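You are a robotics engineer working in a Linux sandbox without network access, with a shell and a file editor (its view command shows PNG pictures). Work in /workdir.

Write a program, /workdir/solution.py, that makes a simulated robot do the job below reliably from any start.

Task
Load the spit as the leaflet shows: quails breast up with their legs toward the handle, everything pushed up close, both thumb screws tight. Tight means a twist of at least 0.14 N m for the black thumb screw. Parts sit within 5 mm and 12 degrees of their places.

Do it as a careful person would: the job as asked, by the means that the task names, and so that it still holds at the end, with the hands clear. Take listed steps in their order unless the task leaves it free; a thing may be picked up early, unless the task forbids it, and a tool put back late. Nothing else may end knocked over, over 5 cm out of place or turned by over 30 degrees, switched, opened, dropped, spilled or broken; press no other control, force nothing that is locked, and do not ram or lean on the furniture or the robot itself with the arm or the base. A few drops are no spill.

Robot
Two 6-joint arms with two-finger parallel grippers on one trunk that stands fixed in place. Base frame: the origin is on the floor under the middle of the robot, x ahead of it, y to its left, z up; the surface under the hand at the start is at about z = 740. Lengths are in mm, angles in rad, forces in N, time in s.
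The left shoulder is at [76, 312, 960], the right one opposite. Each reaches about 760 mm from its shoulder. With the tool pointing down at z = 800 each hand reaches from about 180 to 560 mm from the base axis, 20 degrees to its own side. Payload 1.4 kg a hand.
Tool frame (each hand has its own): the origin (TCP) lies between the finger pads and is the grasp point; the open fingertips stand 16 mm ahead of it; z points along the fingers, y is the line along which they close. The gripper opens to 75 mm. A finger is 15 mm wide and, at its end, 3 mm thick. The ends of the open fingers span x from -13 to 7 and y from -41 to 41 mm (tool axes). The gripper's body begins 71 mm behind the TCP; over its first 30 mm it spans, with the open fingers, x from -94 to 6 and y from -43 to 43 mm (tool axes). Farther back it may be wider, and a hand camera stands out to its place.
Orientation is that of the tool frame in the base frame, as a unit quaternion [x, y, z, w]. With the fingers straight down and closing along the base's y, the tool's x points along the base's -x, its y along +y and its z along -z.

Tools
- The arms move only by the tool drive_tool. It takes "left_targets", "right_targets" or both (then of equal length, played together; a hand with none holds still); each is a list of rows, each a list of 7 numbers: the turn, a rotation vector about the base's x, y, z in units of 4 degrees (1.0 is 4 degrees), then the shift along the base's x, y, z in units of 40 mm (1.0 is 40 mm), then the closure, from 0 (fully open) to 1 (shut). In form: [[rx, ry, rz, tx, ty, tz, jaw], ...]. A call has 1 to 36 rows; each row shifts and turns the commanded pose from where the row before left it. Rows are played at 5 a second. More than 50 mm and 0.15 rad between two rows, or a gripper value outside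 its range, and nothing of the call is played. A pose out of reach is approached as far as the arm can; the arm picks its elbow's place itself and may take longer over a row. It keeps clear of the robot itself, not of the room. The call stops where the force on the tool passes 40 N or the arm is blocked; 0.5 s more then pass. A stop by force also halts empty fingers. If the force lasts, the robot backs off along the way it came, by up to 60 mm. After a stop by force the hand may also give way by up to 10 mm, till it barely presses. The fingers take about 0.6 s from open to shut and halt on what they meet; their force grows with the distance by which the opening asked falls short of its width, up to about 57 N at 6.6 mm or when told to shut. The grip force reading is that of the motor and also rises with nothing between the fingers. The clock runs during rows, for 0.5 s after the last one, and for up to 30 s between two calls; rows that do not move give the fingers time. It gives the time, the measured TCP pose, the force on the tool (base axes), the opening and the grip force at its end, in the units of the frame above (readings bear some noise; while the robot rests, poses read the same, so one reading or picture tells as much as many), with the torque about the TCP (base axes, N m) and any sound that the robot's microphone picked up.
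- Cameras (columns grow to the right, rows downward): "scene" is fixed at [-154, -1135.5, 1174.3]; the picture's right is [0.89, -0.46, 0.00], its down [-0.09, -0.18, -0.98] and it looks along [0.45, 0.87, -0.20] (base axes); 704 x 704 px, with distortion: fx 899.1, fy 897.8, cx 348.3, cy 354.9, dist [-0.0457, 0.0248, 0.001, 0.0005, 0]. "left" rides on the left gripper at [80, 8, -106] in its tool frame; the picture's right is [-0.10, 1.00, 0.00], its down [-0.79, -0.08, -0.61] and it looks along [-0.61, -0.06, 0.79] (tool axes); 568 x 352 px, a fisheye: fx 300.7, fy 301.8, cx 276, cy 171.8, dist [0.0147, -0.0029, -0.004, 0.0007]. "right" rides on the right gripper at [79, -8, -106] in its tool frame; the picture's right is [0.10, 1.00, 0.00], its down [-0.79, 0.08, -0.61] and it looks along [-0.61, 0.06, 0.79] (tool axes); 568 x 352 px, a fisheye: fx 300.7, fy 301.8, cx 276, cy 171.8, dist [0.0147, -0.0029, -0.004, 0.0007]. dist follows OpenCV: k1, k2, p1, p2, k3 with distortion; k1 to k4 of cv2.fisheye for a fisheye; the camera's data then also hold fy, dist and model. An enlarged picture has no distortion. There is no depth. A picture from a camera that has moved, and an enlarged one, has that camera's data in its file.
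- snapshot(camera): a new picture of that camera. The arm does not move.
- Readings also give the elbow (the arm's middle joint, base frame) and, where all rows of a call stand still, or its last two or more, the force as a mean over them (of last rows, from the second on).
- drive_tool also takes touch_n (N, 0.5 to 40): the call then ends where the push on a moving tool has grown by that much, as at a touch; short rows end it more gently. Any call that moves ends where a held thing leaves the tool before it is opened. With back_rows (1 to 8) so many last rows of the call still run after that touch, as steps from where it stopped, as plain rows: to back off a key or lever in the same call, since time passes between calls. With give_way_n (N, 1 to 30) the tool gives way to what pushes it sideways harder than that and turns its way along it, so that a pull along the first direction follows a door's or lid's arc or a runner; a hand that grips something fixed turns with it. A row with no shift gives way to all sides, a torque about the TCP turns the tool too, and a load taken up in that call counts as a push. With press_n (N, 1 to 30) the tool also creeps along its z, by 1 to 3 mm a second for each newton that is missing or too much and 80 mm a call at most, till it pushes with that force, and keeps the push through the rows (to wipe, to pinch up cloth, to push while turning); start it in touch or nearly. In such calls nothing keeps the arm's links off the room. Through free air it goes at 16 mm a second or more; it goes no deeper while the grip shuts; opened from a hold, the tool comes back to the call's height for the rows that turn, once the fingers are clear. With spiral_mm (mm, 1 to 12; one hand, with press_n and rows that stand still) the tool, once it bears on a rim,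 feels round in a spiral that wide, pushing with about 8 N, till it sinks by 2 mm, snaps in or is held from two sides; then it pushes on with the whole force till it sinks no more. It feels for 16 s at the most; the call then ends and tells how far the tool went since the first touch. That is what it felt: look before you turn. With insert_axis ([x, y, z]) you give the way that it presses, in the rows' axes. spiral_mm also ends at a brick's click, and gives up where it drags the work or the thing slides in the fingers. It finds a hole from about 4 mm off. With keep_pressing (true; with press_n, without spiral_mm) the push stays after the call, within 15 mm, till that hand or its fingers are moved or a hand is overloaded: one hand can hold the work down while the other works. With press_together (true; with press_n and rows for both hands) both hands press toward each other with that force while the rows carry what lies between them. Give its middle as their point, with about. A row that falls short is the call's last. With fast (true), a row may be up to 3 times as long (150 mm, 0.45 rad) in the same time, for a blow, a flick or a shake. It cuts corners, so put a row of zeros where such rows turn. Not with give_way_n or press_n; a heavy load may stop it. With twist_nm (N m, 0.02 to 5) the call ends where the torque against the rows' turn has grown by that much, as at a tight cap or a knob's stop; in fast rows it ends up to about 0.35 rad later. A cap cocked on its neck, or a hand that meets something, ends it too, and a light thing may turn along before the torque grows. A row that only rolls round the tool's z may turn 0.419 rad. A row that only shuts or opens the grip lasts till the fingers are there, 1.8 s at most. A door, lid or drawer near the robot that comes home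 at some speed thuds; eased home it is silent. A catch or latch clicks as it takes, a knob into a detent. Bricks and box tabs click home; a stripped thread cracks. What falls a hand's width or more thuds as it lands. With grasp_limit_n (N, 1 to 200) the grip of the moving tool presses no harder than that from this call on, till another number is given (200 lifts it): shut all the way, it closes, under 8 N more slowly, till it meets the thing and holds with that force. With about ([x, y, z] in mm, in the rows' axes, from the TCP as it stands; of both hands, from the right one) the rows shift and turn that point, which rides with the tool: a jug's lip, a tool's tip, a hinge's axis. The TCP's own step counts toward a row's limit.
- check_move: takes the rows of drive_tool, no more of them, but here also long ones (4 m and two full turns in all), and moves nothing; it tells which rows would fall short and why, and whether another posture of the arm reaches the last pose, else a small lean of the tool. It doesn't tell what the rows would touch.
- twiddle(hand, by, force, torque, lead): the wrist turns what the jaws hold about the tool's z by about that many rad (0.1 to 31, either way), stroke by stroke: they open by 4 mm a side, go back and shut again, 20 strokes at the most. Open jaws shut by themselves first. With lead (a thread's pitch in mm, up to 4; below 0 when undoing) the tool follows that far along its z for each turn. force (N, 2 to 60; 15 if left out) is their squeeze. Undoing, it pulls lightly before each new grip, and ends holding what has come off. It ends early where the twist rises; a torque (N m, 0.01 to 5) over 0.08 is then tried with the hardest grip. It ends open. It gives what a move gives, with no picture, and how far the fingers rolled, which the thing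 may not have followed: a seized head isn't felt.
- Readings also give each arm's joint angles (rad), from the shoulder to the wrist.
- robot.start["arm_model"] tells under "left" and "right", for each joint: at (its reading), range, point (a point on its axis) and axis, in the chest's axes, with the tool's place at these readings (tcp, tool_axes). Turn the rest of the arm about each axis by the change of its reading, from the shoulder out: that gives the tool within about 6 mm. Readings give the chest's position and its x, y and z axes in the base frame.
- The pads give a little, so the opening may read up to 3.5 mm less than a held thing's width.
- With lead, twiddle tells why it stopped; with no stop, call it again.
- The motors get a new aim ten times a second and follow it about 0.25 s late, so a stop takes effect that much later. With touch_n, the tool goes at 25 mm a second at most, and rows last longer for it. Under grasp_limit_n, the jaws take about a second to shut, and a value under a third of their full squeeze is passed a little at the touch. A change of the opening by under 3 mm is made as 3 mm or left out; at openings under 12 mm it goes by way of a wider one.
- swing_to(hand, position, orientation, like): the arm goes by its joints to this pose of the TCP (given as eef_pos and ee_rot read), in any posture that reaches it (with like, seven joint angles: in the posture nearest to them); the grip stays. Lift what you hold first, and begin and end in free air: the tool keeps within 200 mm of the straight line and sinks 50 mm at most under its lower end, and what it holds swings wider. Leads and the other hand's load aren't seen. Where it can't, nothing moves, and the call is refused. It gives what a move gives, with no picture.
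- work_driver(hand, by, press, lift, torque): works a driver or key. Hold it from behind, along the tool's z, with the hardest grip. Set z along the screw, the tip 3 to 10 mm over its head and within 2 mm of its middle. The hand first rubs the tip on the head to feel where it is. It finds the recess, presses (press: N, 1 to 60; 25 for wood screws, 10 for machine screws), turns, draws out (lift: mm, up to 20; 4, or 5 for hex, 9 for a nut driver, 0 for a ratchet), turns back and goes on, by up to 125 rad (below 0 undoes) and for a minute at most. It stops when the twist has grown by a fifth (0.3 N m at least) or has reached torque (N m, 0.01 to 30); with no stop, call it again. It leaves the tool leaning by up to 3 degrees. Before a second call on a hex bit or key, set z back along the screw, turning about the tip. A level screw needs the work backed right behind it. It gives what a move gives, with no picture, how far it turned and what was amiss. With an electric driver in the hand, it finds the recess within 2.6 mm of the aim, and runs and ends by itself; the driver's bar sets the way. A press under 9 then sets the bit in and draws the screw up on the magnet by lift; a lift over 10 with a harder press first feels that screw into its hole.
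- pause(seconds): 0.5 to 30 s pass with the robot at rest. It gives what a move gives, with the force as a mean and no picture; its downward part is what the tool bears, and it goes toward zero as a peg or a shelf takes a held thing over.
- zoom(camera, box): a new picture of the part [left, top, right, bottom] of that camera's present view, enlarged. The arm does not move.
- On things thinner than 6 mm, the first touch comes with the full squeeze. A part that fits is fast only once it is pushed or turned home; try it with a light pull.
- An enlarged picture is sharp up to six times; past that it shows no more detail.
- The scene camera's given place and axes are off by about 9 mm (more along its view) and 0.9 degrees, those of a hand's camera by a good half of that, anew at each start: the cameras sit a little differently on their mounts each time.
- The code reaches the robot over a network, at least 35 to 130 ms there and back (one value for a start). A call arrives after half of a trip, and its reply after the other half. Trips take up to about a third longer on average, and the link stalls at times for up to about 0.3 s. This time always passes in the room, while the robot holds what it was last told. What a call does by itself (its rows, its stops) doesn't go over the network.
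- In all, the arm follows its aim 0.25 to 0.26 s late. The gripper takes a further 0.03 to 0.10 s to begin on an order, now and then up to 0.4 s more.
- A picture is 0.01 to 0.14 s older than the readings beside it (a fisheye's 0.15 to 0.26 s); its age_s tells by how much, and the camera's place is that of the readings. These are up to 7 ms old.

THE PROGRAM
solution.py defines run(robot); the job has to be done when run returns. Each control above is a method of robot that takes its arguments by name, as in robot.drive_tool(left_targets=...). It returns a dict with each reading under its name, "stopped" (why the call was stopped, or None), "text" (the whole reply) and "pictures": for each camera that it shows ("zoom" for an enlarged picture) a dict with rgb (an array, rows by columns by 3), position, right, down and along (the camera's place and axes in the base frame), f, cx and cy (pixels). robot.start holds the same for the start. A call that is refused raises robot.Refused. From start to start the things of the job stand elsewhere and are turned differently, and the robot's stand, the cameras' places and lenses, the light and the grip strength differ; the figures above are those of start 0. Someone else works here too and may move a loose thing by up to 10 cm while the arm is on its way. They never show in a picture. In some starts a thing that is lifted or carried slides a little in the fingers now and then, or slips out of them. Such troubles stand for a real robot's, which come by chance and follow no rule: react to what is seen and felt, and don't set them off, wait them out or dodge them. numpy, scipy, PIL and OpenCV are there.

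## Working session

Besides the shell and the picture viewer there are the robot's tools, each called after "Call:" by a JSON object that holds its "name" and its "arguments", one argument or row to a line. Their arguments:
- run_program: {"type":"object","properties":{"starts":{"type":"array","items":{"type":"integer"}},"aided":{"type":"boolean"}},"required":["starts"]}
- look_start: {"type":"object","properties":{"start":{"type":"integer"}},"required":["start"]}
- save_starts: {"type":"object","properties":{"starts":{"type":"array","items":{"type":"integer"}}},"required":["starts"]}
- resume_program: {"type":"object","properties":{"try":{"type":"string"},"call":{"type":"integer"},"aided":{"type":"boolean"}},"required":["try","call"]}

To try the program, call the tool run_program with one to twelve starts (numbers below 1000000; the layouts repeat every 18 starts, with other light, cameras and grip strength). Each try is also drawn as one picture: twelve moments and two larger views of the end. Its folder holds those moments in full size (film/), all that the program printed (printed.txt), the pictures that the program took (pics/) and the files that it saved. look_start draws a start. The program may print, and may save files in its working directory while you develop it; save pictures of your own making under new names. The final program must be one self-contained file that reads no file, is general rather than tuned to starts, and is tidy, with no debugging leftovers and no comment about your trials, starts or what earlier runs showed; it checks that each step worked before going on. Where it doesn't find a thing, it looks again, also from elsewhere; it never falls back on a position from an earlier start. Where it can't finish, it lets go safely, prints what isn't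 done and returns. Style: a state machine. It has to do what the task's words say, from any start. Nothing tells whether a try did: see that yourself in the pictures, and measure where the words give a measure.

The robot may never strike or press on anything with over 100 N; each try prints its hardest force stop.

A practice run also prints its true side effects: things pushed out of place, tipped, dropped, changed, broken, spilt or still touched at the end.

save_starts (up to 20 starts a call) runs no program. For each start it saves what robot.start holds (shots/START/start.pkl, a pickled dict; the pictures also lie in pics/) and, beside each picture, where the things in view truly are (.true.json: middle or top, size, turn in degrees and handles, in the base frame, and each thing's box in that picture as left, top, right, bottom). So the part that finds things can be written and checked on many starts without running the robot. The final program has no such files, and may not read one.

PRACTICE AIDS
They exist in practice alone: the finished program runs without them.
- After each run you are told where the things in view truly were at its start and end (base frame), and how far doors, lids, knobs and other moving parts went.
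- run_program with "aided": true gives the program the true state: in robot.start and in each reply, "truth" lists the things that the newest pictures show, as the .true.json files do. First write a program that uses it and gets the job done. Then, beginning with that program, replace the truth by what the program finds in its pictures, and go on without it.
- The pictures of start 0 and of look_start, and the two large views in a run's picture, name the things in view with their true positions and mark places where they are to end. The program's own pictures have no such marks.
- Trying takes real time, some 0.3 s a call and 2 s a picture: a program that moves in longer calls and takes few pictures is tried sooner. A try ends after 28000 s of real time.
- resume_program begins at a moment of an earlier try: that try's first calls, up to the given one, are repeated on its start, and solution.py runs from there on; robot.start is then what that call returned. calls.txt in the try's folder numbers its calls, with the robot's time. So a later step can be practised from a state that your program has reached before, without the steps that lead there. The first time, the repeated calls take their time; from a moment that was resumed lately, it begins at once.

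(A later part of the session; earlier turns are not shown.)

```bash
cd /workdir && cat src/h_plans.py src/i_hands.py
```

```text
# ---------------------------------------------------------------------------
# Choosing grips
# ---------------------------------------------------------------------------
Mount = collections.namedtuple("Mount", "arm grip flip")
Mount.__doc__ = """A grip in the part's frame with which an arm can put it on the spit, turned by flip."""
Lay = collections.namedtuple("Lay", "cost rest T")
Lay.__doc__ = """A pose above the origin from which a part, when it is let go, tips into a rest."""
Take = collections.namedtuple("Take", "cost arm grip lays")
Take.__doc__ = """A grip for moving a part on the table, and the lays that it allows."""
Drag = collections.namedtuple("Drag", "cost arm tool shift")
Drag.__doc__ = """A pose of the shut fingers on top of a part, and the shift by which they draw it along the table."""


def grip_cost(world, arm, T, option, skip):
    """How awkward a grip on a thing at T is; infinite if it cannot be done."""
    tool = T @ option.T
    q = arm.reach(tool, 0.08)
    if q is None or tool[2, 2] > -0.33 or arm.reach(backed(tool, APPROACH), 0.08) is None:
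        return np.inf
    opening = min(option.width + option.spare, FULL_OPENING)
    pieces = hand_at(tool, opening)
    low = min(piece.low[2] for piece in pieces) - TABLE
    pieces += [finger for width in np.arange(option.width, -1, -28) for finger in hand_at(tool, width)[:2]]
    gap = world.gap(pieces + hand_at(tool, 0)[:1], skip, 10.0) if low > 1.8 else low
    for distance in (APPROACH, APPROACH / 2):
        gap = world.gap(hand_at(backed(tool, distance), opening), skip, gap) if gap > 2.0 else gap
    if gap <= 2.0:
        return np.inf
    return (option.cost + 0.15 * norm(q - READY) + 0.2 * (10 - gap) + 0.1 * max(6 - low, 0)
            + 1.5 * max(0.9 - q[2] + ELBOW_BEND, 0) + 2 * world.failures_near(tool))


def best_mount(world, thing, T, mounts):
    """The cheapest of the mounts by which the thing can be taken at T, after its cost."""
    options = [(grip_cost(world, mount.arm, T, mount.grip, (thing,)), mount) for mount in mounts]
    return min(options, key=lambda option: option[0], default=(np.inf, None))


def ways_to_lay(name, rests):
    kind = kind_of(name)
    angles = {"handle": (0.2,), "bearing": (0.2, 0.38), "quail": (0.3, 0.55)}.get(name, (0.25, 0.45))
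    axes = {"handle": [EX], "bearing": [EY], "quail": [EX]}.get(name, [EX, EY])
    tips = [np.zeros(3)] + [way * angle * axis for way in (1, -1) for angle in angles for axis in axes]
    lays = []
    for rest, alike, tip in itertools.product(rests, kind.alike, tips):
        T = turned(rest @ alike, tip, rest[:3, 3])
        rise = np.subtract(*(apply(level, kind.shape.corners)[:, 2].min() for level in (rest, T)))
        lays.append(Lay(1.5 * norm(tip), rest, shifted(T, rise * EZ)))
    return lays


def tilt_cost(tilt):
    return np.where(tilt < 1.22, 0.3 * tilt + 0.5 * tilt ** 2, np.inf)


@functools.cache
def hand_corners(opening):
    return np.concatenate([apply(piece.T, piece.shape.corners) for piece in hand_at(np.eye(4), opening)])


def lean_costs(heights, tool, opening, room):
    """How awkwardly a hand at a pose in a part's frame leans, for each row that gives heights above the table."""
    low = (apply(tool, hand_corners(round(opening))) @ heights[:, :3].T + heights[:, 3]).min(0)
    return np.where(low > room, tilt_cost(np.arccos(np.clip(-heights[:, :3] @ tool[:3, 2], -1, 1))), np.inf)


def fitted_grips(thing, hold, R, cost, spare=11.0):
    """Yields the grips with the tool's axes R whose pads both bear on the hold, the deepest first."""
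    middle = apply(thing.T, hold.middle)
    x, y, z = ((apply(thing.T, thing.shape.points) - middle) @ R).T
    own = np.abs(y) < hold.width / 2 + 8
    for depth in (9, 6.5, 4, 2, 0, -2, -4, -6)[2 * (thing.name == "handle"):]:
        back, thick = (np.interp(depth - z, (0, 27, 49, 60), values) for values in ((-7, -34, -67, -96), (3, 8, 15, 21)))
        swept = (z < depth + 1.5) & (x < 6.5) & (x > back - 2)
        borne = y[own & (z < depth - 2.5) & (x < 3.5) & (x > back + 1)]
        if not len(borne) or min(borne.max(), -borne.min()) < (0.46 * hold.width - 0.4 if hold.round else 0.4 * hold.width):
            return
        width, centre = np.ptp(y[swept & own]), (y[swept & own].max() + y[swept & own].min()) / 2
        tool = pose(R, middle + R @ (-2, centre, depth - 16))
        if width < min(FULL_OPENING - spare, hold.width + 4 if hold.round else np.inf) \
                and (np.abs(y - centre) - thick > (width + spare) / 2 + 2)[swept & ~own].all() \
                and apply(tool, hand_corners(round(width + spare)))[:, 2].min() > TABLE + 2.5:
            yield Grip(inverse(thing.T) @ tool, width, cost + 0.06 * max(4 - depth, 0), spare, max(width - hold.width, 0))


def downward_directions(*flatter):
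    for tilt in np.r_[np.arange(8) * 0.17, flatter]:
        count = max(1, int(np.sin(tilt) * 30))
        for azimuth in np.arange(count) * 2 * np.pi / count:
            yield np.array([np.sin(tilt) * np.cos(azimuth), np.sin(tilt) * np.sin(azimuth), -np.cos(tilt)])


def ways_to_take(world, arms, thing, rests):
    """Yields grips for moving a part, good ones first, with which it can be laid in one of the rests."""
    lays, options, spins = ways_to_lay(thing.name, rests), [], np.arange(24)[:, None] * np.pi / 12
    heights, tipping = np.array([lay.T[2] for lay in lays]), np.array([lay.cost for lay in lays])
    into, now = inverse(thing.T), thing.T[2:3] - (0, 0, 0, TABLE)
    for hold, z in itertools.product(kind_of(thing.name).holds, downward_directions()):
        axis = thing.T[:3, :3] @ hold.axis
        across = unit(np.cross(z, axis + 1e-3 * EY))
        closings = across * np.cos(spins) + np.cross(z, across) * np.sin(spins)
        askew = (np.arcsin if hold.round else np.arccos)(np.minimum(np.abs(closings @ axis), 1))
        for k in np.flatnonzero(askew < (0.45 if hold.round or thing.name == "quail" else 0.8)):
            tool = pose(np.c_[np.cross(closings[k], z), closings[k], z], apply(thing.T, hold.middle) - 16 * z)
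            leans = lean_costs(np.r_[now, heights], into @ tool, hold.width + 11, -3.0)
            lean = max(leans[0], (leans[1:] + tipping).min())
            options.append((hold.cost + 2.5 * askew[k] + 0.5 * abs(closings[k, 2]) + lean, hold, tool))
    for cost, hold, tool in sorted((option for option in options if np.isfinite(option[0])), key=lambda option: option[0]):
        able = [arm for arm in arms if arm.reach(tool, 0.06) is not None]
        for option in fitted_grips(thing, hold, tool[:3, :3], cost) if able else ():
            costs = lean_costs(heights, option.T, option.width + option.spare, 2.5) + tipping
            fitting = [lays[k] for k in np.argsort(costs)[:4] if np.isfinite(costs[k])]
            if fitting:
                takes = [Take(grip_cost(world, arm, thing.T, option, (thing,)), arm, option, fitting) for arm in able]
                yield from (take for take in takes if np.isfinite(take.cost))
                break


def best_takes(world, arms, thing, rests):
    return sorted(itertools.islice(ways_to_take(world, arms, thing, rests), 24), key=lambda take: take.cost)[:8]


def takes_in_the_open(arms, thing):
    """The best grips for righting a toppled part if it lay on a bare table, turned this way or that."""
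    poses = [pose(turn(yaw * EZ) @ thing.T[:3, :3], (420, 100, thing.place[2])) for yaw in np.arange(3) * 2.1]
    return [take for T in poses for take in best_takes(World(), arms, Thing(thing.name, thing.shape, T), next_rests(thing))[:2]]


def ways_to_drag(world, arms, thing, outward):
    """Yields ways to drag a part outward along the table; one that would roll, only along its axis."""
    points, options = apply(thing.T, thing.shape.points), []
    tips = np.array([(x, y, 16) for x in (-5, 6.5) for y in (-3, 3)])
    ways = [turn(angle * EZ) @ outward for angle in (0, 0.4, -0.4, 0.8, -0.8, 1.2, -1.2, 1.5, -1.5)]
    if thing.name in ("bearing", "handle") and abs(thing.T[2, 0]) < 0.5:
        ways = [way for way in ways if abs(way @ thing.T[:3, 0]) > 0.75]
    offsets = np.outer((0, -20, 20, -38, 38), thing.T[:3, 0]) if thing.name == "handle" else np.outer((0, 6), outward)
    for spot in thing.place + offsets if ways else ():
        spot[2] = points[norm((points - spot)[:, :2]) < 12, 2].max(initial=spot[2])
        for z, spin in itertools.product(downward_directions(1.27, 1.35), np.arange(20) * np.pi / 10):
            R = turn(spin * z) @ axes_from(EY, z)
            ends = tips @ R.T
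            edge = np.r_[ends.mean(0)[:2] - 5 * z[:2], ends[:, 2].min()]
            options.append((0.05 * norm((spot - thing.place)[:2]) + 0.5 * z @ outward, pose(R, spot - edge)))
    for cost, tool in sorted(options, key=lambda option: option[0]):
        able = [arm for arm in arms if arm.reach(tool, 0.12) is not None]
        if not able or min(piece.low[2] for piece in hand_at(tool, 0)) < TABLE + 8:
            continue
        gap = world.gap(hand_at(shifted(tool, 7 * EZ), 0) + hand_at(shifted(tool, -5 * EZ), 0), (thing,), 8.0)
        for way, length in itertools.product(ways, (90, 60, 35)) if gap > 3 else ():
            shift = length * way
            able_too = [arm for arm in able if arm.reach(shifted(tool, shift), 0.1) is not None]
            if able_too and all(world.gap(hand_at(shifted(tool, share * shift), 0) +
                                          [Thing("", thing.shape, shifted(thing.T, share * shift))], (thing,), 4.0) > 3
                                for share in np.linspace(1, 0, length // 12, endpoint=False)):
                yield Drag(cost + 0.3 * (8 - gap) - 0.04 * shift @ outward + 2 * world.failures_near(tool),
                           able_too[0], tool, shift)
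                break


def free_places(world, thing, rest, near):
    """Yields level poses at which a part lies free on the table, first those near a point and not before a far part."""
    far = [other.place[:2] for other in world.named(*PARTS)
           if other is not thing and other.place[0] > 550 and other.low[2] < TABLE + 15]
    for x, y in sorted(itertools.product(range(260, 631, 35), range(-515, 516, 35)),
                       key=lambda spot: norm(spot - near) + 150 * any(norm(spot - place) < 150 for place in far)):
        for yaw in np.arange(12) * np.pi / 6 if cv2.pointPolygonTest(world.border, (x, y), True) > 55 else ():
            place = pose(turn(yaw * EZ), (x, y, TABLE))
            if world.gap([Thing("", thing.shape, place @ rest)], (thing,), 20.0) >= 20:
                yield place


def plan_transfer(world, later, takes, thing, mounts):
    """One of the takes, and a pose to let go at, from which the thing comes to lie where a mount can take it.

    later is the world as it will be by then."""
    best, least = (np.inf, None, None), min(take.cost + take.grip.cost for take in takes)
    handy = np.array([400, 150 * np.mean([mount.arm.side for mount in mounts])])
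    for count, place in enumerate(free_places(later, thing, takes[0].lays[0].rest, handy)):
        if best[0] < least + 2 + 0.004 * count:
            break
        afterwards = {}
        for take, lay in ((take, lay) for take in takes for lay in take.lays):
            if id(lay.rest) not in afterwards:
                afterwards[id(lay.rest)] = min(best_mount(later, thing, place @ lay.rest, mounts)[0], 8.0)
            cost = afterwards[id(lay.rest)] + take.cost + lay.cost
            if cost + take.grip.cost < best[0]:
                cost += grip_cost(world, take.arm, place @ lay.T, take.grip, (thing,))
                best = min(best, (cost, take, place @ lay.T), key=lambda entry: entry[0])
    if best[1] is None:
        raise Trouble("there is no place to lay the %s" % thing.name)
    return best[1:]


# ---------------------------------------------------------------------------
# Handling parts
# ---------------------------------------------------------------------------
class Hands:
    """Taking, checking and putting down parts. upset: the kinds of part that may lie any way up."""

    def __init__(self, robot):
        self.arms = left, right = Arm(robot, "left", 1), Arm(robot, "right", -1)
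        left.partner, right.partner = right, left
        self.world = World()
        self.upset = {"screw"}

    def use(self, arm, opening=None):
        """Gets the other arm out of the way and sets the fingers."""
        if norm(arm.partner.q - PARKED) > 0.2:
            self.world.travel(arm.partner, PARKED)
        if opening is not None and abs(opening - arm.opening) > 1:
            arm.set_fingers(opening, grasp_limit_n=20)

    def nearest_arm(self, point):
        return self.arms[0 if point[1] > 0 else 1]

    def go(self, arm, tool):
        q = arm.reach(tool, 0.04)
        if q is None:
            raise Trouble("the %s arm does not reach where it has to go" % arm.name)
        self.world.travel(arm, q)

    def close_views(self, point, size, count, target=(), arm=None, wishes=None):
        """Enlarged views of a point from several sides."""
        arm, views = arm or self.nearest_arm(point), []
        self.use(arm, FULL_OPENING)
        for wish in wishes or [None] * count:
            lines = [unit(point - view.eye) for view in views]
            self.world.travel(arm, self.world.viewpoint(arm, point, target, lines, wish=wish))
            views.append(arm.zoom(point, size))
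        return views

    def views_of(self, thing, count):
        views = self.close_views(thing.place, view_size(thing), count, [thing])
        return self.world.screen(views, thing.place, view_size(thing) / 2, [thing])

    def observe(self, thing, count=2):
        """Measures a part that lies on the table."""
        views = self.views_of(thing, count)
        T, found = locate(thing.name, swung(thing.T, EZ, (0, -0.12, 0.12, -0.25, 0.25)), grid([12, 12, 6]), views,
                          lying(thing.name, is_toppled(thing)))
        if found < kind_of(thing.name).sure + 0.1:
            found, T = max((found, T), fit_at_spot(thing.name, np.r_[thing.place[:2], TABLE], views, True),
                           key=lambda result: result[0])
        if thing.name == "quail" or (thing.name == "handle" and wrong_way_round(T, views)):
            other = locate(thing.name, swung(T @ HALF_TURN, EZ, (0, -0.12, 0.12)), grid([16, 16, 4]), views,
                           lying(thing.name, is_toppled(thing)))
            T, found = other if thing.name == "handle" or other[1] > found + 0.06 else (T, found)
        if found < kind_of(thing.name).sure:
            raise Missing("the %s is not where it was" % thing.name)
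        error = T[2, 3] - settled(thing.name, T)[2, 3]
        thing.put(shifted(T, -0.6 * error * EZ * (abs(error) < 8 and thing.name not in ("quail", "screw"))))

    def take(self, arm, thing, option, look=True):
        """Shuts the fingers on a part, after a last look at it from close by."""
        kind, T = kind_of(thing.name), thing.T
        self.use(arm, min(option.width + option.spare, FULL_OPENING))
        self.go(arm, backed(T @ option.T, APPROACH))
        if look:
            views = self.world.screen([arm.zoom(thing.place, view_size(thing))], thing.place, 50, [thing])
            sight = unit(thing.place - views[0].eye)
            level = unit(np.cross(sight, EZ))
            other = np.cross(level, sight) * [2.2, 2.2, 1]  # The part's height is known better than its place.
            shifts = grid([7, 7, 0], 1.0) @ [level, other / (other @ np.cross(level, sight)), sight]
            T, found = locate(thing.name, swung(T, EZ, (0, -0.08, 0.08)), shifts, views, (0.03, 0.03, 0.05, 1.5, 1.5, 1.2))
            if found < 0.85 * kind.sure:
                raise Missing("the %s is not where it was" % thing.name)
        goal = T @ option.T
        arm.glide(backed(goal, 12))
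        arm.settle(backed(goal, 12), 1.8, 2, [goal[:3, 2]])
        arm.glide(goal, 5)
        if arm.settle(goal, 1.2, 3) > 3 and arm.settle(goal, 2.0, 3) > 4:
            raise self.world.failure(goal, "the fingers do not get round the %s" % thing.name)
        grasp, slack = inverse(T) @ arm.tool, 10.5 if thing.name == "quail" else 2.5
        arm.set_fingers(0, grasp_limit_n=kind.squeeze)
        if not -slack - option.give < arm.width - option.width < slack:
            raise self.world.failure(goal, "the fingers did not get hold of the %s" % thing.name)
        arm.held, arm.grasp, arm.held_width, arm.taken_at = thing, grasp, arm.width, None

    def lift(self, arm, thing, option):
        """Takes a part and raises it, or draws it out where there is no room above."""
        self.take(arm, thing, option)
        back = -APPROACH * arm.tool[:3, 2]

        def room(shift):
            pieces = [piece for share in (0.5, 1) for piece in hand_at(shifted(arm.tool, share * shift), arm.width)]
            return self.world.gap(pieces + [Thing("", thing.shape, shifted(arm.held_pose, shift))], (thing,), 4.0)

        arm.taken_at = arm.tool, max((24 * EZ, 14 * EZ + back / 2, back), key=room)
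        arm.withdraw(arm.taken_at[1])

    def drag(self, arm, thing, tool, shift):
        """Draws a part along the table under the tips of the shut fingers."""
        above, push = shifted(tool, 6 * EZ), np.r_[0, 0, 0, -3 * EZ]
        self.use(arm, 0)
        self.go(arm, above)
        if arm.settle(above, 1.5, 3) > 5:
            raise self.world.failure(tool, "the fingers do not get over the %s" % thing.name)
        if arm.slide(above, -EZ, 13, 2.0, 5) > 11.5:
            raise self.world.failure(tool, "the fingers do not touch the %s" % thing.name)
        start = arm.tool
        arm.follow([arm.q], load=push)
        arm.glide(shifted(start, shift), 8, load=push)
        thing.put(shifted(thing.T, difference(arm.tool, start)[3:] * [1, 1, 0]))
        arm.follow([arm.q], load=np.zeros(6))
        arm.withdraw(10 * EZ)

    def view_of_hold(self, arm, centre=(0, 0, 0)):
        """An enlarged view of the held part, round a point in its frame."""
        thing, place = arm.held, apply(arm.held_pose, centre)
        return self.world.screen([arm.zoom(place, view_size(thing) + 25)], place, 50, [thing, *self.world.named("rod")])[0]

    def check_hold(self, arm, centre=(0, 0, 0)):
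        """Measures how the held part sits in the fingers; returns the view."""
        view, name = self.view_of_hold(arm, centre), arm.held.name
        tool, soft, sure = arm.tool, name == "quail", kind_of(name).sure
        tips = apply(tool, (0, 0, 8))
        guesses = swung(arm.held_pose, tool[:3, 2], (0, -0.1, 0.1, -0.2, 0.2) if soft else (0,), tips)
        spread = (0.05, 0.06, 0.08, 3, 3, 3) if soft else (0.05, 0.05, 0.05, 1.5, 1.5, 1.5)
        T, found = locate(name, guesses, grid([4, 6, 0] if soft else [2, 0, 2], 1.0) @ tool[:3, :3].T, [view], spread)
        if found < sure + 0.1 and not soft:
            guesses = swung(arm.held_pose, tool[:3, 1], np.arange(-4, 5) * 0.1, tips)
            wider = locate(name, guesses, grid([9, 3, 6], 1.5) @ tool[:3, :3].T, [view], spread)
            T, found = wider if wider[1] > found + 0.06 else (T, found)
        if found < (0.95 if soft else 0.6) * sure:
            raise Trouble("the %s does not sit in the fingers as it should" % name)
        arm.grasp = inverse(T) @ tool
        return view

    def let_go(self, arm, spare):
        """Opens the fingers, at first only so far that the part settles between them, and draws the hand back."""
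        thing, width = arm.held, arm.width
        arm.relax()
        thing.put(arm.held_pose)
        arm.held = None
        if spare > 10:
            arm.set_fingers(width + 4.5)
        arm.set_fingers(min(width + spare, FULL_OPENING))
        arm.withdraw(-35 * arm.tool[:3, 2])

    def put_down(self, arm, tool, way_out=22 * EZ, doubt=0.0):
        """Brings the hand to about a pose, against way_out, until its load touches the table; then lets go."""
        thing, out = arm.held, unit(way_out)
        tool = shifted(tool, max(TABLE - 3 - apply(tool @ inverse(arm.grasp), thing.shape.corners)[:, 2].min(), 0) * EZ)
        self.go(arm, shifted(tool, way_out))
        start = shifted(tool, (7 + doubt) * out)
        arm.glide(start)
        arm.settle(start, 2.0, 1)
        arm.slide(start, -out, 9 + doubt, 1.0, 5)
        self.let_go(arm, 10)
        thing.put(settled(thing.name, thing.T))
```

```bash
cd /workdir && cat src/j_scan.py src/l_screws.py
```

```text
# ---------------------------------------------------------------------------
# Finding things: a map of the table made from many wide views
# ---------------------------------------------------------------------------
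class Map:
    """The table from above. tint: brightness, red against green and green against blue, all against the table's."""
    STEP, CORNER, SIZE = 2.0, np.array([180.0, -720.0]), (350, 720)

    def __init__(self, views, border=None):
        self.views = views
        self.places = self.CORNER + self.STEP * np.stack(np.indices(self.SIZE), -1)
        points = np.dstack([self.places, np.full(self.SIZE, TABLE + 8)])
        layers = np.full((*self.SIZE, 4, len(views)), 255, np.uint8)
        for k, view in enumerate(views):
            near = norm(points - view.eye) < 600
            pixels = np.full((*self.SIZE, 2), -1.0)
            pixels[near] = view.project(points[near])
            edges = norm(view.slopes(1.0))
            edges = cv2.GaussianBlur(np.clip(edges - 2.5 * np.median(edges), 0, 0.08), (0, 0), 2.5)
            shown = view.shows(pixels)
            layers[shown, :, k] = sample(np.dstack([view.rgb, 2500 * edges]), pixels)[shown].round()
        layers.sort(kind="stable")
        count = (layers[..., 3:, :] < 255).sum(-1, keepdims=True)
        known = count[..., 0, 0] >= 2
        middle = np.take_along_axis(layers, np.maximum(count - 1, 0) // 2, -1)[..., 0].astype(np.float32)
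        colour = np.log(middle[..., :3] + 25)
        central = known & (np.abs(self.places - (480, 0)) < (120, 500)).all(-1)
        colour -= np.median(colour[central if border is None else known], axis=0)
        self.tint = colour @ np.array([[1 / 3, 1, 0], [1 / 3, -1, 1], [1 / 3, 0, -1]]) * known[..., None]
        self.edges = np.minimum(middle[..., 3] / 100, 1) * known
        self.border = self.table_border(known) if border is None else border
        self.open = self.footprint([self.border[:, 0]], 12)
        self.edges *= cv2.erode(self.open, np.ones((25, 25), np.uint8), borderValue=0)

    def table_border(self, known):
        plain = known & (self.edges < 0.2) & (self.tint[..., 1:].sum(-1) < 0.27) & (self.tint[..., 0] > -0.55)
        labels = cv2.connectedComponents(cv2.erode(plain.astype(np.uint8), np.ones((7, 7), np.uint8)))[1]
        return cv2.convexHull(self.places[labels == np.bincount(labels[labels > 0]).argmax()].astype(np.float32))

    def footprint(self, outlines, grow=0.0, corner=CORNER, size=SIZE, filled=True):
        mask = np.zeros(size, np.uint8)
        for outline in outlines:
            hull = cv2.convexHull(np.rint((outline[:, 1::-1] - corner[::-1]) / self.STEP).astype(np.int32))
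            cv2.fillConvexPoly(mask, hull, int(filled))
            cv2.polylines(mask, [hull], True, 1, 1 + int(2 * grow / self.STEP))
        return mask.astype(np.float32)

    def likeness(self, tint, spread):
        """Where the map has about a tint, near edges."""
        return np.exp(-0.5 * norm((self.tint - tint) / spread) ** 2) * np.minimum(8 * cv2.blur(self.edges, (21, 21)), 1)

    def strike_out(self, thing):
        """Takes a thing out of the search; of one that parts may lie on, only its edge."""
        if thing.name == "leaflet":
            self.open *= 1 - self.footprint([apply(thing.T, [(-210, 0, 0), (210, 0, 0), (290, 400, 0), (-290, 400, 0)])], 10)
        elif thing.name in ("stand", "holder", "tray"):
            self.edges *= 1 - self.footprint([apply(thing.T, thing.shape.pieces[0])], 9, filled=False)
        elif thing.low[2] < TABLE + 25:
            self.open *= 1 - self.footprint([apply(thing.T, piece) for piece in thing.shape.pieces], 8)

    def spots(self, score, pieces, yaws, contrast=1.0, least=0.1, apart=30):
        """Yields level poses at which the pieces cover much of a score and their surroundings little, best first."""
        half = int((max(norm(piece[:, :2]).max() for piece in pieces) + 14) / self.STEP)
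        window = np.full(2, -half * self.STEP), (2 * half + 1,) * 2
        best, which = np.zeros(self.SIZE, np.float32), np.zeros(self.SIZE)
        for yaw in yaws:
            inner, outer = (self.footprint([piece @ turn(yaw * EZ).T for piece in pieces], grow, *window) for grow in (0, 12))
            kernel = inner / inner.sum() - contrast * (outer - inner) / (outer - inner).sum()
            response = cv2.filter2D(score.astype(np.float32), -1, kernel, borderType=cv2.BORDER_CONSTANT)
            best, which = np.maximum(best, response), np.where(response > best, yaw, which)
        while (best * self.open).max() > least:
            peak = np.unravel_index((best * self.open).argmax(), self.SIZE)
            best[norm(self.places - self.places[peak]) < apart] = 0
            yield pose(turn(which[peak] * EZ), np.r_[self.places[peak], TABLE])

    def spots_of(self, name):
        """Yields the likely places of a part that has a colour of its own; without a name, of anything with edges."""
        if name in ("quail", "handle"):
            return self.spots(self.likeness(*TINTS[name]), kind_of(name).shape.pieces, HALF_CIRCLE[::5], 0.7, 0.12, 40)
        score, contrast = (self.likeness(*TINTS[name]), 0.7) if name else (self.edges * self.open, 0.4)
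        return self.spots(score, upright(lathe([(0, 12)])), [0.0], contrast, 0.12, 22)

    def views_at(self, point, count):
        """The nearest views that show a point."""
        return sorted((view for view in self.views if view.shows(view.project(point[None]), 12)[0]),
                      key=lambda view: norm(view.eye - point))[:count]


TINTS = {"stand": ((-0.69, -0.21, 0.02), (0.25, 0.08, 0.08)), "holder": ((0, -0.43, -0.25), (0.3, 0.15, 0.12)),
         "bearing": ((-0.3, 0.16, 0.56), (0.35, 0.12, 0.2)), "handle": ((-0.34, 0.26, 0.21), (0.25, 0.09, 0.09)),
         "quail": ((0.1, 0.1, 0.035), (0.2, 0.035, 0.04)), "screw": ((-0.9, 0, 0), (0.35, 0.09, 0.09))}
HALF_CIRCLE = np.arange(60) * np.pi / 60
TO_THE_RIGHT = np.arange(-12, 13) * 0.04 - np.pi / 2


def find_stand(chart):
    for spot in chart.spots(chart.likeness(*TINTS["stand"]), STAND.pieces[:1], TO_THE_RIGHT[9:16]):
        T, found = search(STAND, swung(shifted(spot, ROD_HEIGHT * EZ), EZ, np.arange(-3, 4) * 0.04), grid([30, 14, 16]),
                          chart.views_at(spot[:3, 3], 10), (0.02, 0.02, 0.05, 8, 8, 8), spans=(5, 4, 3, 2))
        if found > 0.35:
            return T
    raise Missing("the stand is not seen")


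def find_furniture(chart, rod):
    """The leaflet, the holder and the tray, as far as they are in view."""
    brightness = cv2.blur(chart.tint[..., 0], (5, 15))
    brightening = np.clip((np.roll(brightness, -11, 0) - np.roll(brightness, 11, 0)) / 0.25, 0, 1) * chart.edges
    things = []
    for name, shape, height, score, pieces, yaws in (
            ("leaflet", LEAFLET, 0, brightening * (chart.places[..., 0] > rod.place[0] - 40),
             [block((-210, -1, 0), (210, 1, 0)).reshape(-1, 3)], TO_THE_RIGHT),
            ("holder", HOLDER, 9, chart.likeness(*TINTS["holder"]), HOLDER.pieces, HALF_CIRCLE),
            ("tray", TRAY, 7, chart.edges, TRAY.pieces[1:], HALF_CIRCLE)):
        for spot in itertools.islice(chart.spots(score * chart.open, pieces, yaws, 0.2, 0.5), 1):
            T, _ = search(shape, swung(shifted(spot, height * EZ), EZ, (0, -0.025, 0.025)), grid([12, 12, 0]),
                          chart.views_at(spot[:3, 3], 14), (0.005, 0.005, 0.04, 8, 8, 1.5), 1, spans=(5, 4, 3, 2))
            things.append(Thing(name, shape, T))
            chart.strike_out(things[-1])
    return things


def levelling(points):
    """The move of the frame that brings points, which lie on the table, to the table's height."""
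    middle = np.mean(points, 0)
    rows, heights = np.c_[np.ones(len(points)), (points - middle)[:, :2]], points[:, 2] - TABLE
    plane = np.array([np.median(heights), 0, 0])
    for scale in (6, 3, 2, 2):
        weighted = rows.T / (1 + ((heights - rows @ plane) / scale) ** 2) ** 2
        plane = np.linalg.solve(weighted @ rows + np.diag([0, 1, 1]) / 0.012 ** 2, weighted @ heights)
    return shifted(turned(np.eye(4), np.array([-plane[2], plane[1], 0]), middle), -plane[0] * EZ)


FORKS = ["end fork", "double fork"]
PARTS = collections.Counter({"quail": 3, "handle": 1, "bearing": 1, "screw": 2, "end fork": 2, "double fork": 2})


class Finder(Hands):
    """Finding the spit and its parts."""

    def __init__(self, robot):
        super().__init__(robot)
        self.rod = self.length = None

    def move_frame(self, move, views=()):
        for view in views:
            view.T = move @ view.T
        for thing in self.world.things[1:]:
            thing.put(move @ thing.T)
        for arm in self.arms:
            arm.base = move @ arm.base

    def look_round(self):
        """Calibrates the arms and finds the stand; returns the views."""
        self.world, self.rod = World(), None
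        for arm in self.arms:
            arm.regain_aim()
        shots = survey(self.arms)
        calibrate(self.arms, shots)
        views = [shot[3] for shot in shots]
        T = find_stand(Map(views))
        self.rod = Thing("rod", ROD, T)
        self.world.things += [Thing("stand", STAND, T), self.rod]
        self.move_frame(levelling(apply(T, [-ROD_HEIGHT * EZ])), views)
        return views

    def level(self):
        """Sets the frame level with the table that the parts lie on."""
        feet = [thing.place - (kind_of(thing.name).rests[0][2, 3] + 4 * (thing.name == "quail")) * EZ
                for thing in self.world.named(*PARTS)]
        self.move_frame(levelling(np.array(feet + [self.rod.place - ROD_HEIGHT * EZ])))

    def look_again(self):
        """Looks over the whole table for the parts that are not where they were thought to be."""
        for arm in self.arms:
            self.use(arm, FULL_OPENING)
        for arm in self.arms:
            self.world.travel(arm, SURVEY_JOINTS[0])
        self.take_stock(self.chart_table([shot[3] for shot in survey(self.arms)]))

    def look_near(self, place):
        """Looks round a place for the parts that are not where they were thought to be."""
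        arm, point, views = self.nearest_arm(place), np.r_[place[:2], TABLE + 15], []
        self.use(arm, FULL_OPENING)
        for _ in range(5):
            self.world.travel(arm, self.world.viewpoint(arm, point, (), [unit(point - view.eye) for view in views], 240))
            views.append(arm.snapshot())
        chart = self.chart(views, self.world.border)
        chart.open *= norm(chart.places - place[:2]) < 170
        self.take_stock(chart, trusting=True)

    def chart(self, views, border=None):
        tall = [thing for thing in self.world.things[1:] if thing.high[2] > TABLE + 75 and thing.name != "leaflet"]
        for view in views:
            view.cover(tall, TABLE + 25)
        return Map(views, border)

    def chart_table(self, views):
        """Maps the whole table and places the furniture on it."""
        chart, world = self.chart(views), self.world
        world.border = chart.border
        world.things = [thing for thing in world.things if thing.name not in ("leaflet", "holder", "tray")]
        world.things += find_furniture(chart, self.rod)
        return chart

    def take_stock(self, chart, trusting=False):
        """Forgets the parts that have gone from their places, and finds those that are lacking.

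        If trusting, a clear fit to the map's views will do for a part with a colour of its own.
        Any other find is checked from close by."""
        world, doubtful = self.world, []
        for thing in self.on_table():
            near = world.screen(chart.views_at(thing.place, 7), thing.place, 50, [thing])
            if len(near) > 3 and locate(thing.name, [thing.T], grid([4, 4, 0]), near, lying(thing.name))[1] < 0.28:
                world.things.remove(thing)
        for thing in world.things[1:]:
            chart.strike_out(thing)
        for name in ("quail", "handle", "bearing", "screw", None):
            for spot in itertools.islice(chart.spots_of(name), PARTS[name] + 2 if name else 12):
                names = [lacking for lacking in self.lacking() if name in (lacking, None)]
                near = chart.views_at(spot[:3, 3], 7)
                if names and len(near) > 2:
                    found, thing = self.identify(spot[:3, 3], names, near)
                    if found > 0.45:
                        chart.strike_out(thing)
                    if trusting and name and found > 0.48 + 0.06 * (name == "screw"):
                        world.things.append(thing)
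                    else:
                        doubtful.append((found + 0.1 * bool(name), thing.place if found > 0.4 else spot[:3, 3]))
        tried = []
        for _, place in sorted(doubtful, key=lambda entry: -entry[0]):
            place, names = np.r_[place[:2], TABLE], self.lacking()
            known = tried + [thing.place for thing in self.on_table()]
            if names and len(tried) < 3 + 2 * len(names) + len(known) * trusting and \
                    all(norm((place - other)[:2]) > 24 for other in known):
                tried.append(place)
                names = sorted(set(names + FORKS * any(name in FORKS for name in names)))
                with contextlib.suppress(Trouble):
                    found, thing = self.identify(place, names, self.close_views(place + 16 * EZ, 150, 3))
                    if found > kind_of(thing.name).sure + 0.06 * (thing.name in FORKS):
                        world.things.append(thing)

    def on_table(self):
        return [thing for thing in self.world.named(*PARTS) if thing.low[2] < TABLE + 25]

    def lacking(self):
        return list(PARTS - collections.Counter(thing.name for thing in self.world.things))

    def identify(self, spot, names, views):
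        """The named part that fits best near a spot and is not known yet, after the share of its edges found."""
        fits = []
        for name in names:
            found, T = fit_at_spot(name, spot, self.world.screen(views, spot, 70), name in self.upset)
            thing = Thing(name, kind_of(name).shape, T)
            new = all(norm(thing.place - other.place) > 15 for other in self.on_table())
            fits.append((found * (new and self.world.gap([thing], enough=1.0) > -8), thing))
        return max(fits, key=lambda entry: entry[0])

    def measure_rod(self):
        stand, = self.world.named("stand")
        ends = []
        for arm, shape, s, size, reach in ((self.arms[0], COLLAR, 0, 110, [8, 8, 6]),
                                           (self.arms[1], ROD_END, ROD_LENGTH, 130, [26, 14, 8])):
            guess = self.rod.T @ pose(None, s * EX)
            for sure in (0.35, 0.32, 0.28):
                views = self.close_views(apply(guess, (-15 if s else 10, 0, 0)), size, 3, [self.rod], arm)
                T, found = search(shape, [guess], grid(reach), views, (0.02, 0.01, 0.03, 8, 8, 8))
                if found > sure:
                    break
            else:
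                raise Trouble("the rod is not seen clearly")
            ends.append(T[:3, 3])
        along = unit(ends[1] - ends[0])
        self.length = norm(ends[1] - ends[0])
        self.rod.put(pose(axes_from(np.cross(EZ, along), np.cross(along, np.cross(EZ, along))), ends[0]))
        stand.put(self.rod.T)


# ---------------------------------------------------------------------------
# The thumb screws
# ---------------------------------------------------------------------------
LEAD_IN, THREAD_TRAVEL, PITCH = 3.5, 4.7, 0.8
TIGHT_HEIGHT = BOSS_TOP + SCREW_REACH - LEAD_IN - THREAD_TRAVEL
TWIST = 0.25  # N m, well over the 0.14 that count as tight
AZIMUTHS = np.arange(-16, 16) * np.pi / 16


class Screwer(Loader):
    """Standing the thumb screws in the end forks' bosses and turning them tight."""

    def screw_mounts(self, world, fork):
        kind, mounts = kind_of("screw"), []
        for arm, option in itertools.product(self.arms, kind.mounts):
            if self.best_azimuth(world, arm, fork, option)[0] < 4:
                mounts += [Mount(arm, option._replace(T=inverse(flip) @ option.T), flip) for flip in kind.alike]
        return mounts

    def best_azimuth(self, world, arm, fork, option):
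        """The cost of standing a screw in the fork's boss from the best side, and that side."""
        knob, skip = apply(fork.T, (0, 0, BOSS_TOP + SCREW_REACH)), (fork, arm.held)
        low, high = ([grip_cost(world, arm, standing(knob + lift * EZ, azimuth), option, skip) for azimuth in AZIMUTHS]
                     for lift in (-LEAD_IN, 16))
        costs = np.maximum(low, np.maximum(np.roll(high, 2), np.roll(high, -2)))
        return costs.min(), AZIMUTHS[costs.argmin()]

    def find_boss(self, fork, arm, views, screws, spread):
        """The top of an end fork's boss, from views taken by the hand that held its screw at the poses in screws."""
        for view, T in zip(self.world.screen(views, fork.place, 40, [fork, arm.held]), screws):
            view.screens.append(Thing("screw", SCREW, T))
        T, found = locate(fork.name, [fork.T], grid([4, 2, 2], 1.0) @ fork.T[:3, :3].T, views, spread)
        if found < 0.3:
            raise Trouble("the end fork's boss is not seen")
        return apply(T, BOSS_TOP * EZ)

    def hover(self, arm, fork, flip):
        """Looks at the boss from three sides; returns the tool's pose that has the held screw's tip on its top."""
        cost, azimuth = self.best_azimuth(self.world, arm, fork, Grip(flip @ arm.grasp, arm.width, 0))
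        if not np.isfinite(cost):
            raise Trouble("the screw is not held well for the boss")
        top, views, screws = apply(fork.T, BOSS_TOP * EZ), [], []
        for swing in (0.4, -0.4, 0.0):
            self.go(arm, standing(top + (SCREW_REACH + 16) * EZ, azimuth + swing) @ flip @ arm.grasp)
            views.append(arm.zoom(top, 80))
            screws.append(arm.held_pose)
        top = self.find_boss(fork, arm, views, screws, (0.05, 0.01, 0.05, 3, 2, 2))
        self.check_hold(arm, SCREW_REACH * EX)
        return standing(top + SCREW_REACH * EZ, azimuth) @ flip @ arm.grasp

    def insert(self, arm, fork, flip):
        """Feels for the hole with the held screw; tells whether the screw stands in it.

        The hand's camera tells well how far to the side the hole lies, so the tip seeks along the line of sight."""
        aim = self.hover(arm, fork, flip)
        tip, top = apply(inverse(arm.grasp), SCREW_REACH * EX), apply(aim @ inverse(arm.grasp), SCREW_REACH * EX)
        away = unit((top - (aim @ arm.mount)[:3, 3]) * [1, 1, 0])
        across, rims, sides = np.cross(EZ, away), [top[2]], [0.0]

        def depth():
            return np.percentile(rims, 60) - apply(arm.tool, tip)[2]

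        for ahead in (0, -1.3, 1.3, 0, -2.6, 2.6, -0.7, 0.7):
            start = shifted(aim, (np.percentile(rims, 60) - top[2] + 3) * EZ + ahead * away + np.mean(sides[-3:]) * across)
            arm.glide(start, 5)
            arm.settle(start, 0.6, 5, [EZ])
            arm.slide(start, -EZ, LEAD_IN + 5, 1.5, 3)
            if 1.2 < depth() < LEAD_IN:
                arm.slide(arm.tool, -EZ, LEAD_IN + 2.5 - depth(), 3.0, 3)
            view = self.check_hold(arm, SCREW_REACH * EX)
            seen = apply(arm.held_pose, SCREW_REACH * EX)
            miss = self.find_boss(fork, arm, [view], [arm.held_pose], (0.04, 0.01, 0.03, 2, 1.5, 2)) - seen
            sunk = miss @ np.cross(across, unit(view.eye - seen))
            if depth() > 2.2 and depth() + sunk > 4.6 and abs(miss @ across) < 1.8:
                return True
            rims.append(apply(arm.tool, tip)[2])
            sides.append((apply(arm.tool, tip) + miss - top) @ across)
            arm.glide(shifted(arm.tool, (3 + max(depth(), 0)) * EZ), 4)
        return False

    def measure_screw(self, screw, fork):
        """Looks at a screw in its boss and returns how deep its tip is in."""
        views = self.views_of(screw, 3)
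        T, found = locate("screw", [screw.T], grid([12, 8, 6], 1.0) @ self.rod.T[:3, :3].T, views, (0.01, 0.1, 0.1, 3, 3, 3))
        if found < kind_of("screw").sure:
            raise Missing("the screw does not stand in its boss")
        screw.put(T)
        guess = shifted(fork.T, self.along * (self.along @ (apply(T, SCREW_REACH * EX) - fork.place)))
        self.world.screen(views, fork.place, 40, [fork])
        T, found = locate(fork.name, [guess], grid([4, 2, 2], 1.0) @ fork.T[:3, :3].T, views, (0.08, 0.02, 0.05, 3, 2, 2))
        if found > 0.3:
            fork.put(T)
        return BOSS_TOP - apply(inverse(fork.T) @ screw.T, SCREW_REACH * EX)[2]

    def best_swing(self, screw, fork):
        """The arm, the grip and the azimuths of the longest clear stroke round the knob."""
        strokes = []
        for arm, tilt in itertools.product(self.arms, (0.15, 0.3, 0.5, 0.7, 0.9, 1.1)):
            option, run = knob_grip(tilt)._replace(spare=12), []
            for azimuth in np.r_[AZIMUTHS[::-1], AZIMUTHS[::-1] - 2 * np.pi]:
                T = standing(screw.place - 2 * EZ, azimuth)
                run = run + [azimuth] if grip_cost(self.world, arm, T, option, (screw, fork)) < 3 else []
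                strokes.append((min(len(run), 15) - 4 * tilt, len(strokes), arm, option, run[-15:]))
        _, _, arm, option, run = max(strokes)
        if len(run) < 4:
            raise Trouble("no hand can turn the screw")
        return arm, option, run[0], run[-1]

    def turn_knob(self, screw, fork, undo=False):
        """Turns a screw stroke by stroke until it twice holds against the twist, or undoes it by one stroke.

        While it turns, the hand bears toward the stand, so that it does not draw the fork away from its seat."""
        arm, option, first, last = self.best_swing(screw, fork)
        first, last = (last, first) if undo else (first, last)
        knob, middle, travel, held_up = screw.place - 1.5 * self.along, (first + last) / 2, 0.0, []

        def arc(start, end, step, bias=0.0):
            path = [arm.reach(standing(knob - bias * self.along, start + (end - start) * share) @ option.T, 0.0)
                    for share in eased(abs(end - start) / step)]
            return [q for q in path if q is not None]

        def azimuth():
            y = arm.tool[:3, 1]
            return middle + (np.arctan2(-y[0], y[1]) - middle + np.pi) % (2 * np.pi) - np.pi

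        self.use(arm, option.width + option.spare)
        self.go(arm, backed(standing(knob, first) @ option.T, APPROACH))
        arm.glide(standing(knob, first) @ option.T, 8)
        for _ in range(60):
            if arm.settle(standing(knob, first) @ option.T, 1.0, 4, [EZ]) > 3.5:
                raise self.world.failure(standing(knob, first) @ option.T, "the fingers do not get round the knob")
            arm.set_fingers(0, grasp_limit_n=float(np.clip(30 + 10 * (travel - THREAD_TRAVEL - 1), 30, 50)))
            if abs(arm.width + 1 - option.width) > 3:
                raise Trouble("the fingers missed the screw's knob")
            end, step = (max(last, first - 0.8), 0.05) if any(held_up[-3:]) else (last, 0.1)
            arm.follow(arc(first, end, step, 4.0) + arc(end, end, step), np.zeros(6), twist_nm=1.0 if undo else TWIST)
            held_up.append("torque grew" in (arm.stopped or ""))
            travel += PITCH * (first - azimuth()) / (2 * np.pi)
            knob[2] = max(screw.place[2] - travel, min(screw.place[2], fork.place[2] + TIGHT_HEIGHT))
            arm.set_fingers(option.width + option.spare)
            arm.keep_in_step()
            if sum(held_up[-4:]) == 2 or undo:
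                break
            arm.follow(arc(azimuth(), first, 0.125))
        screw.put(pose(screw.T[:3, :3], np.r_[screw.place[:2], knob[2]]))
        arm.withdraw(-35 * arm.tool[:3, 2])
        return sum(held_up[-4:]) == 2
```

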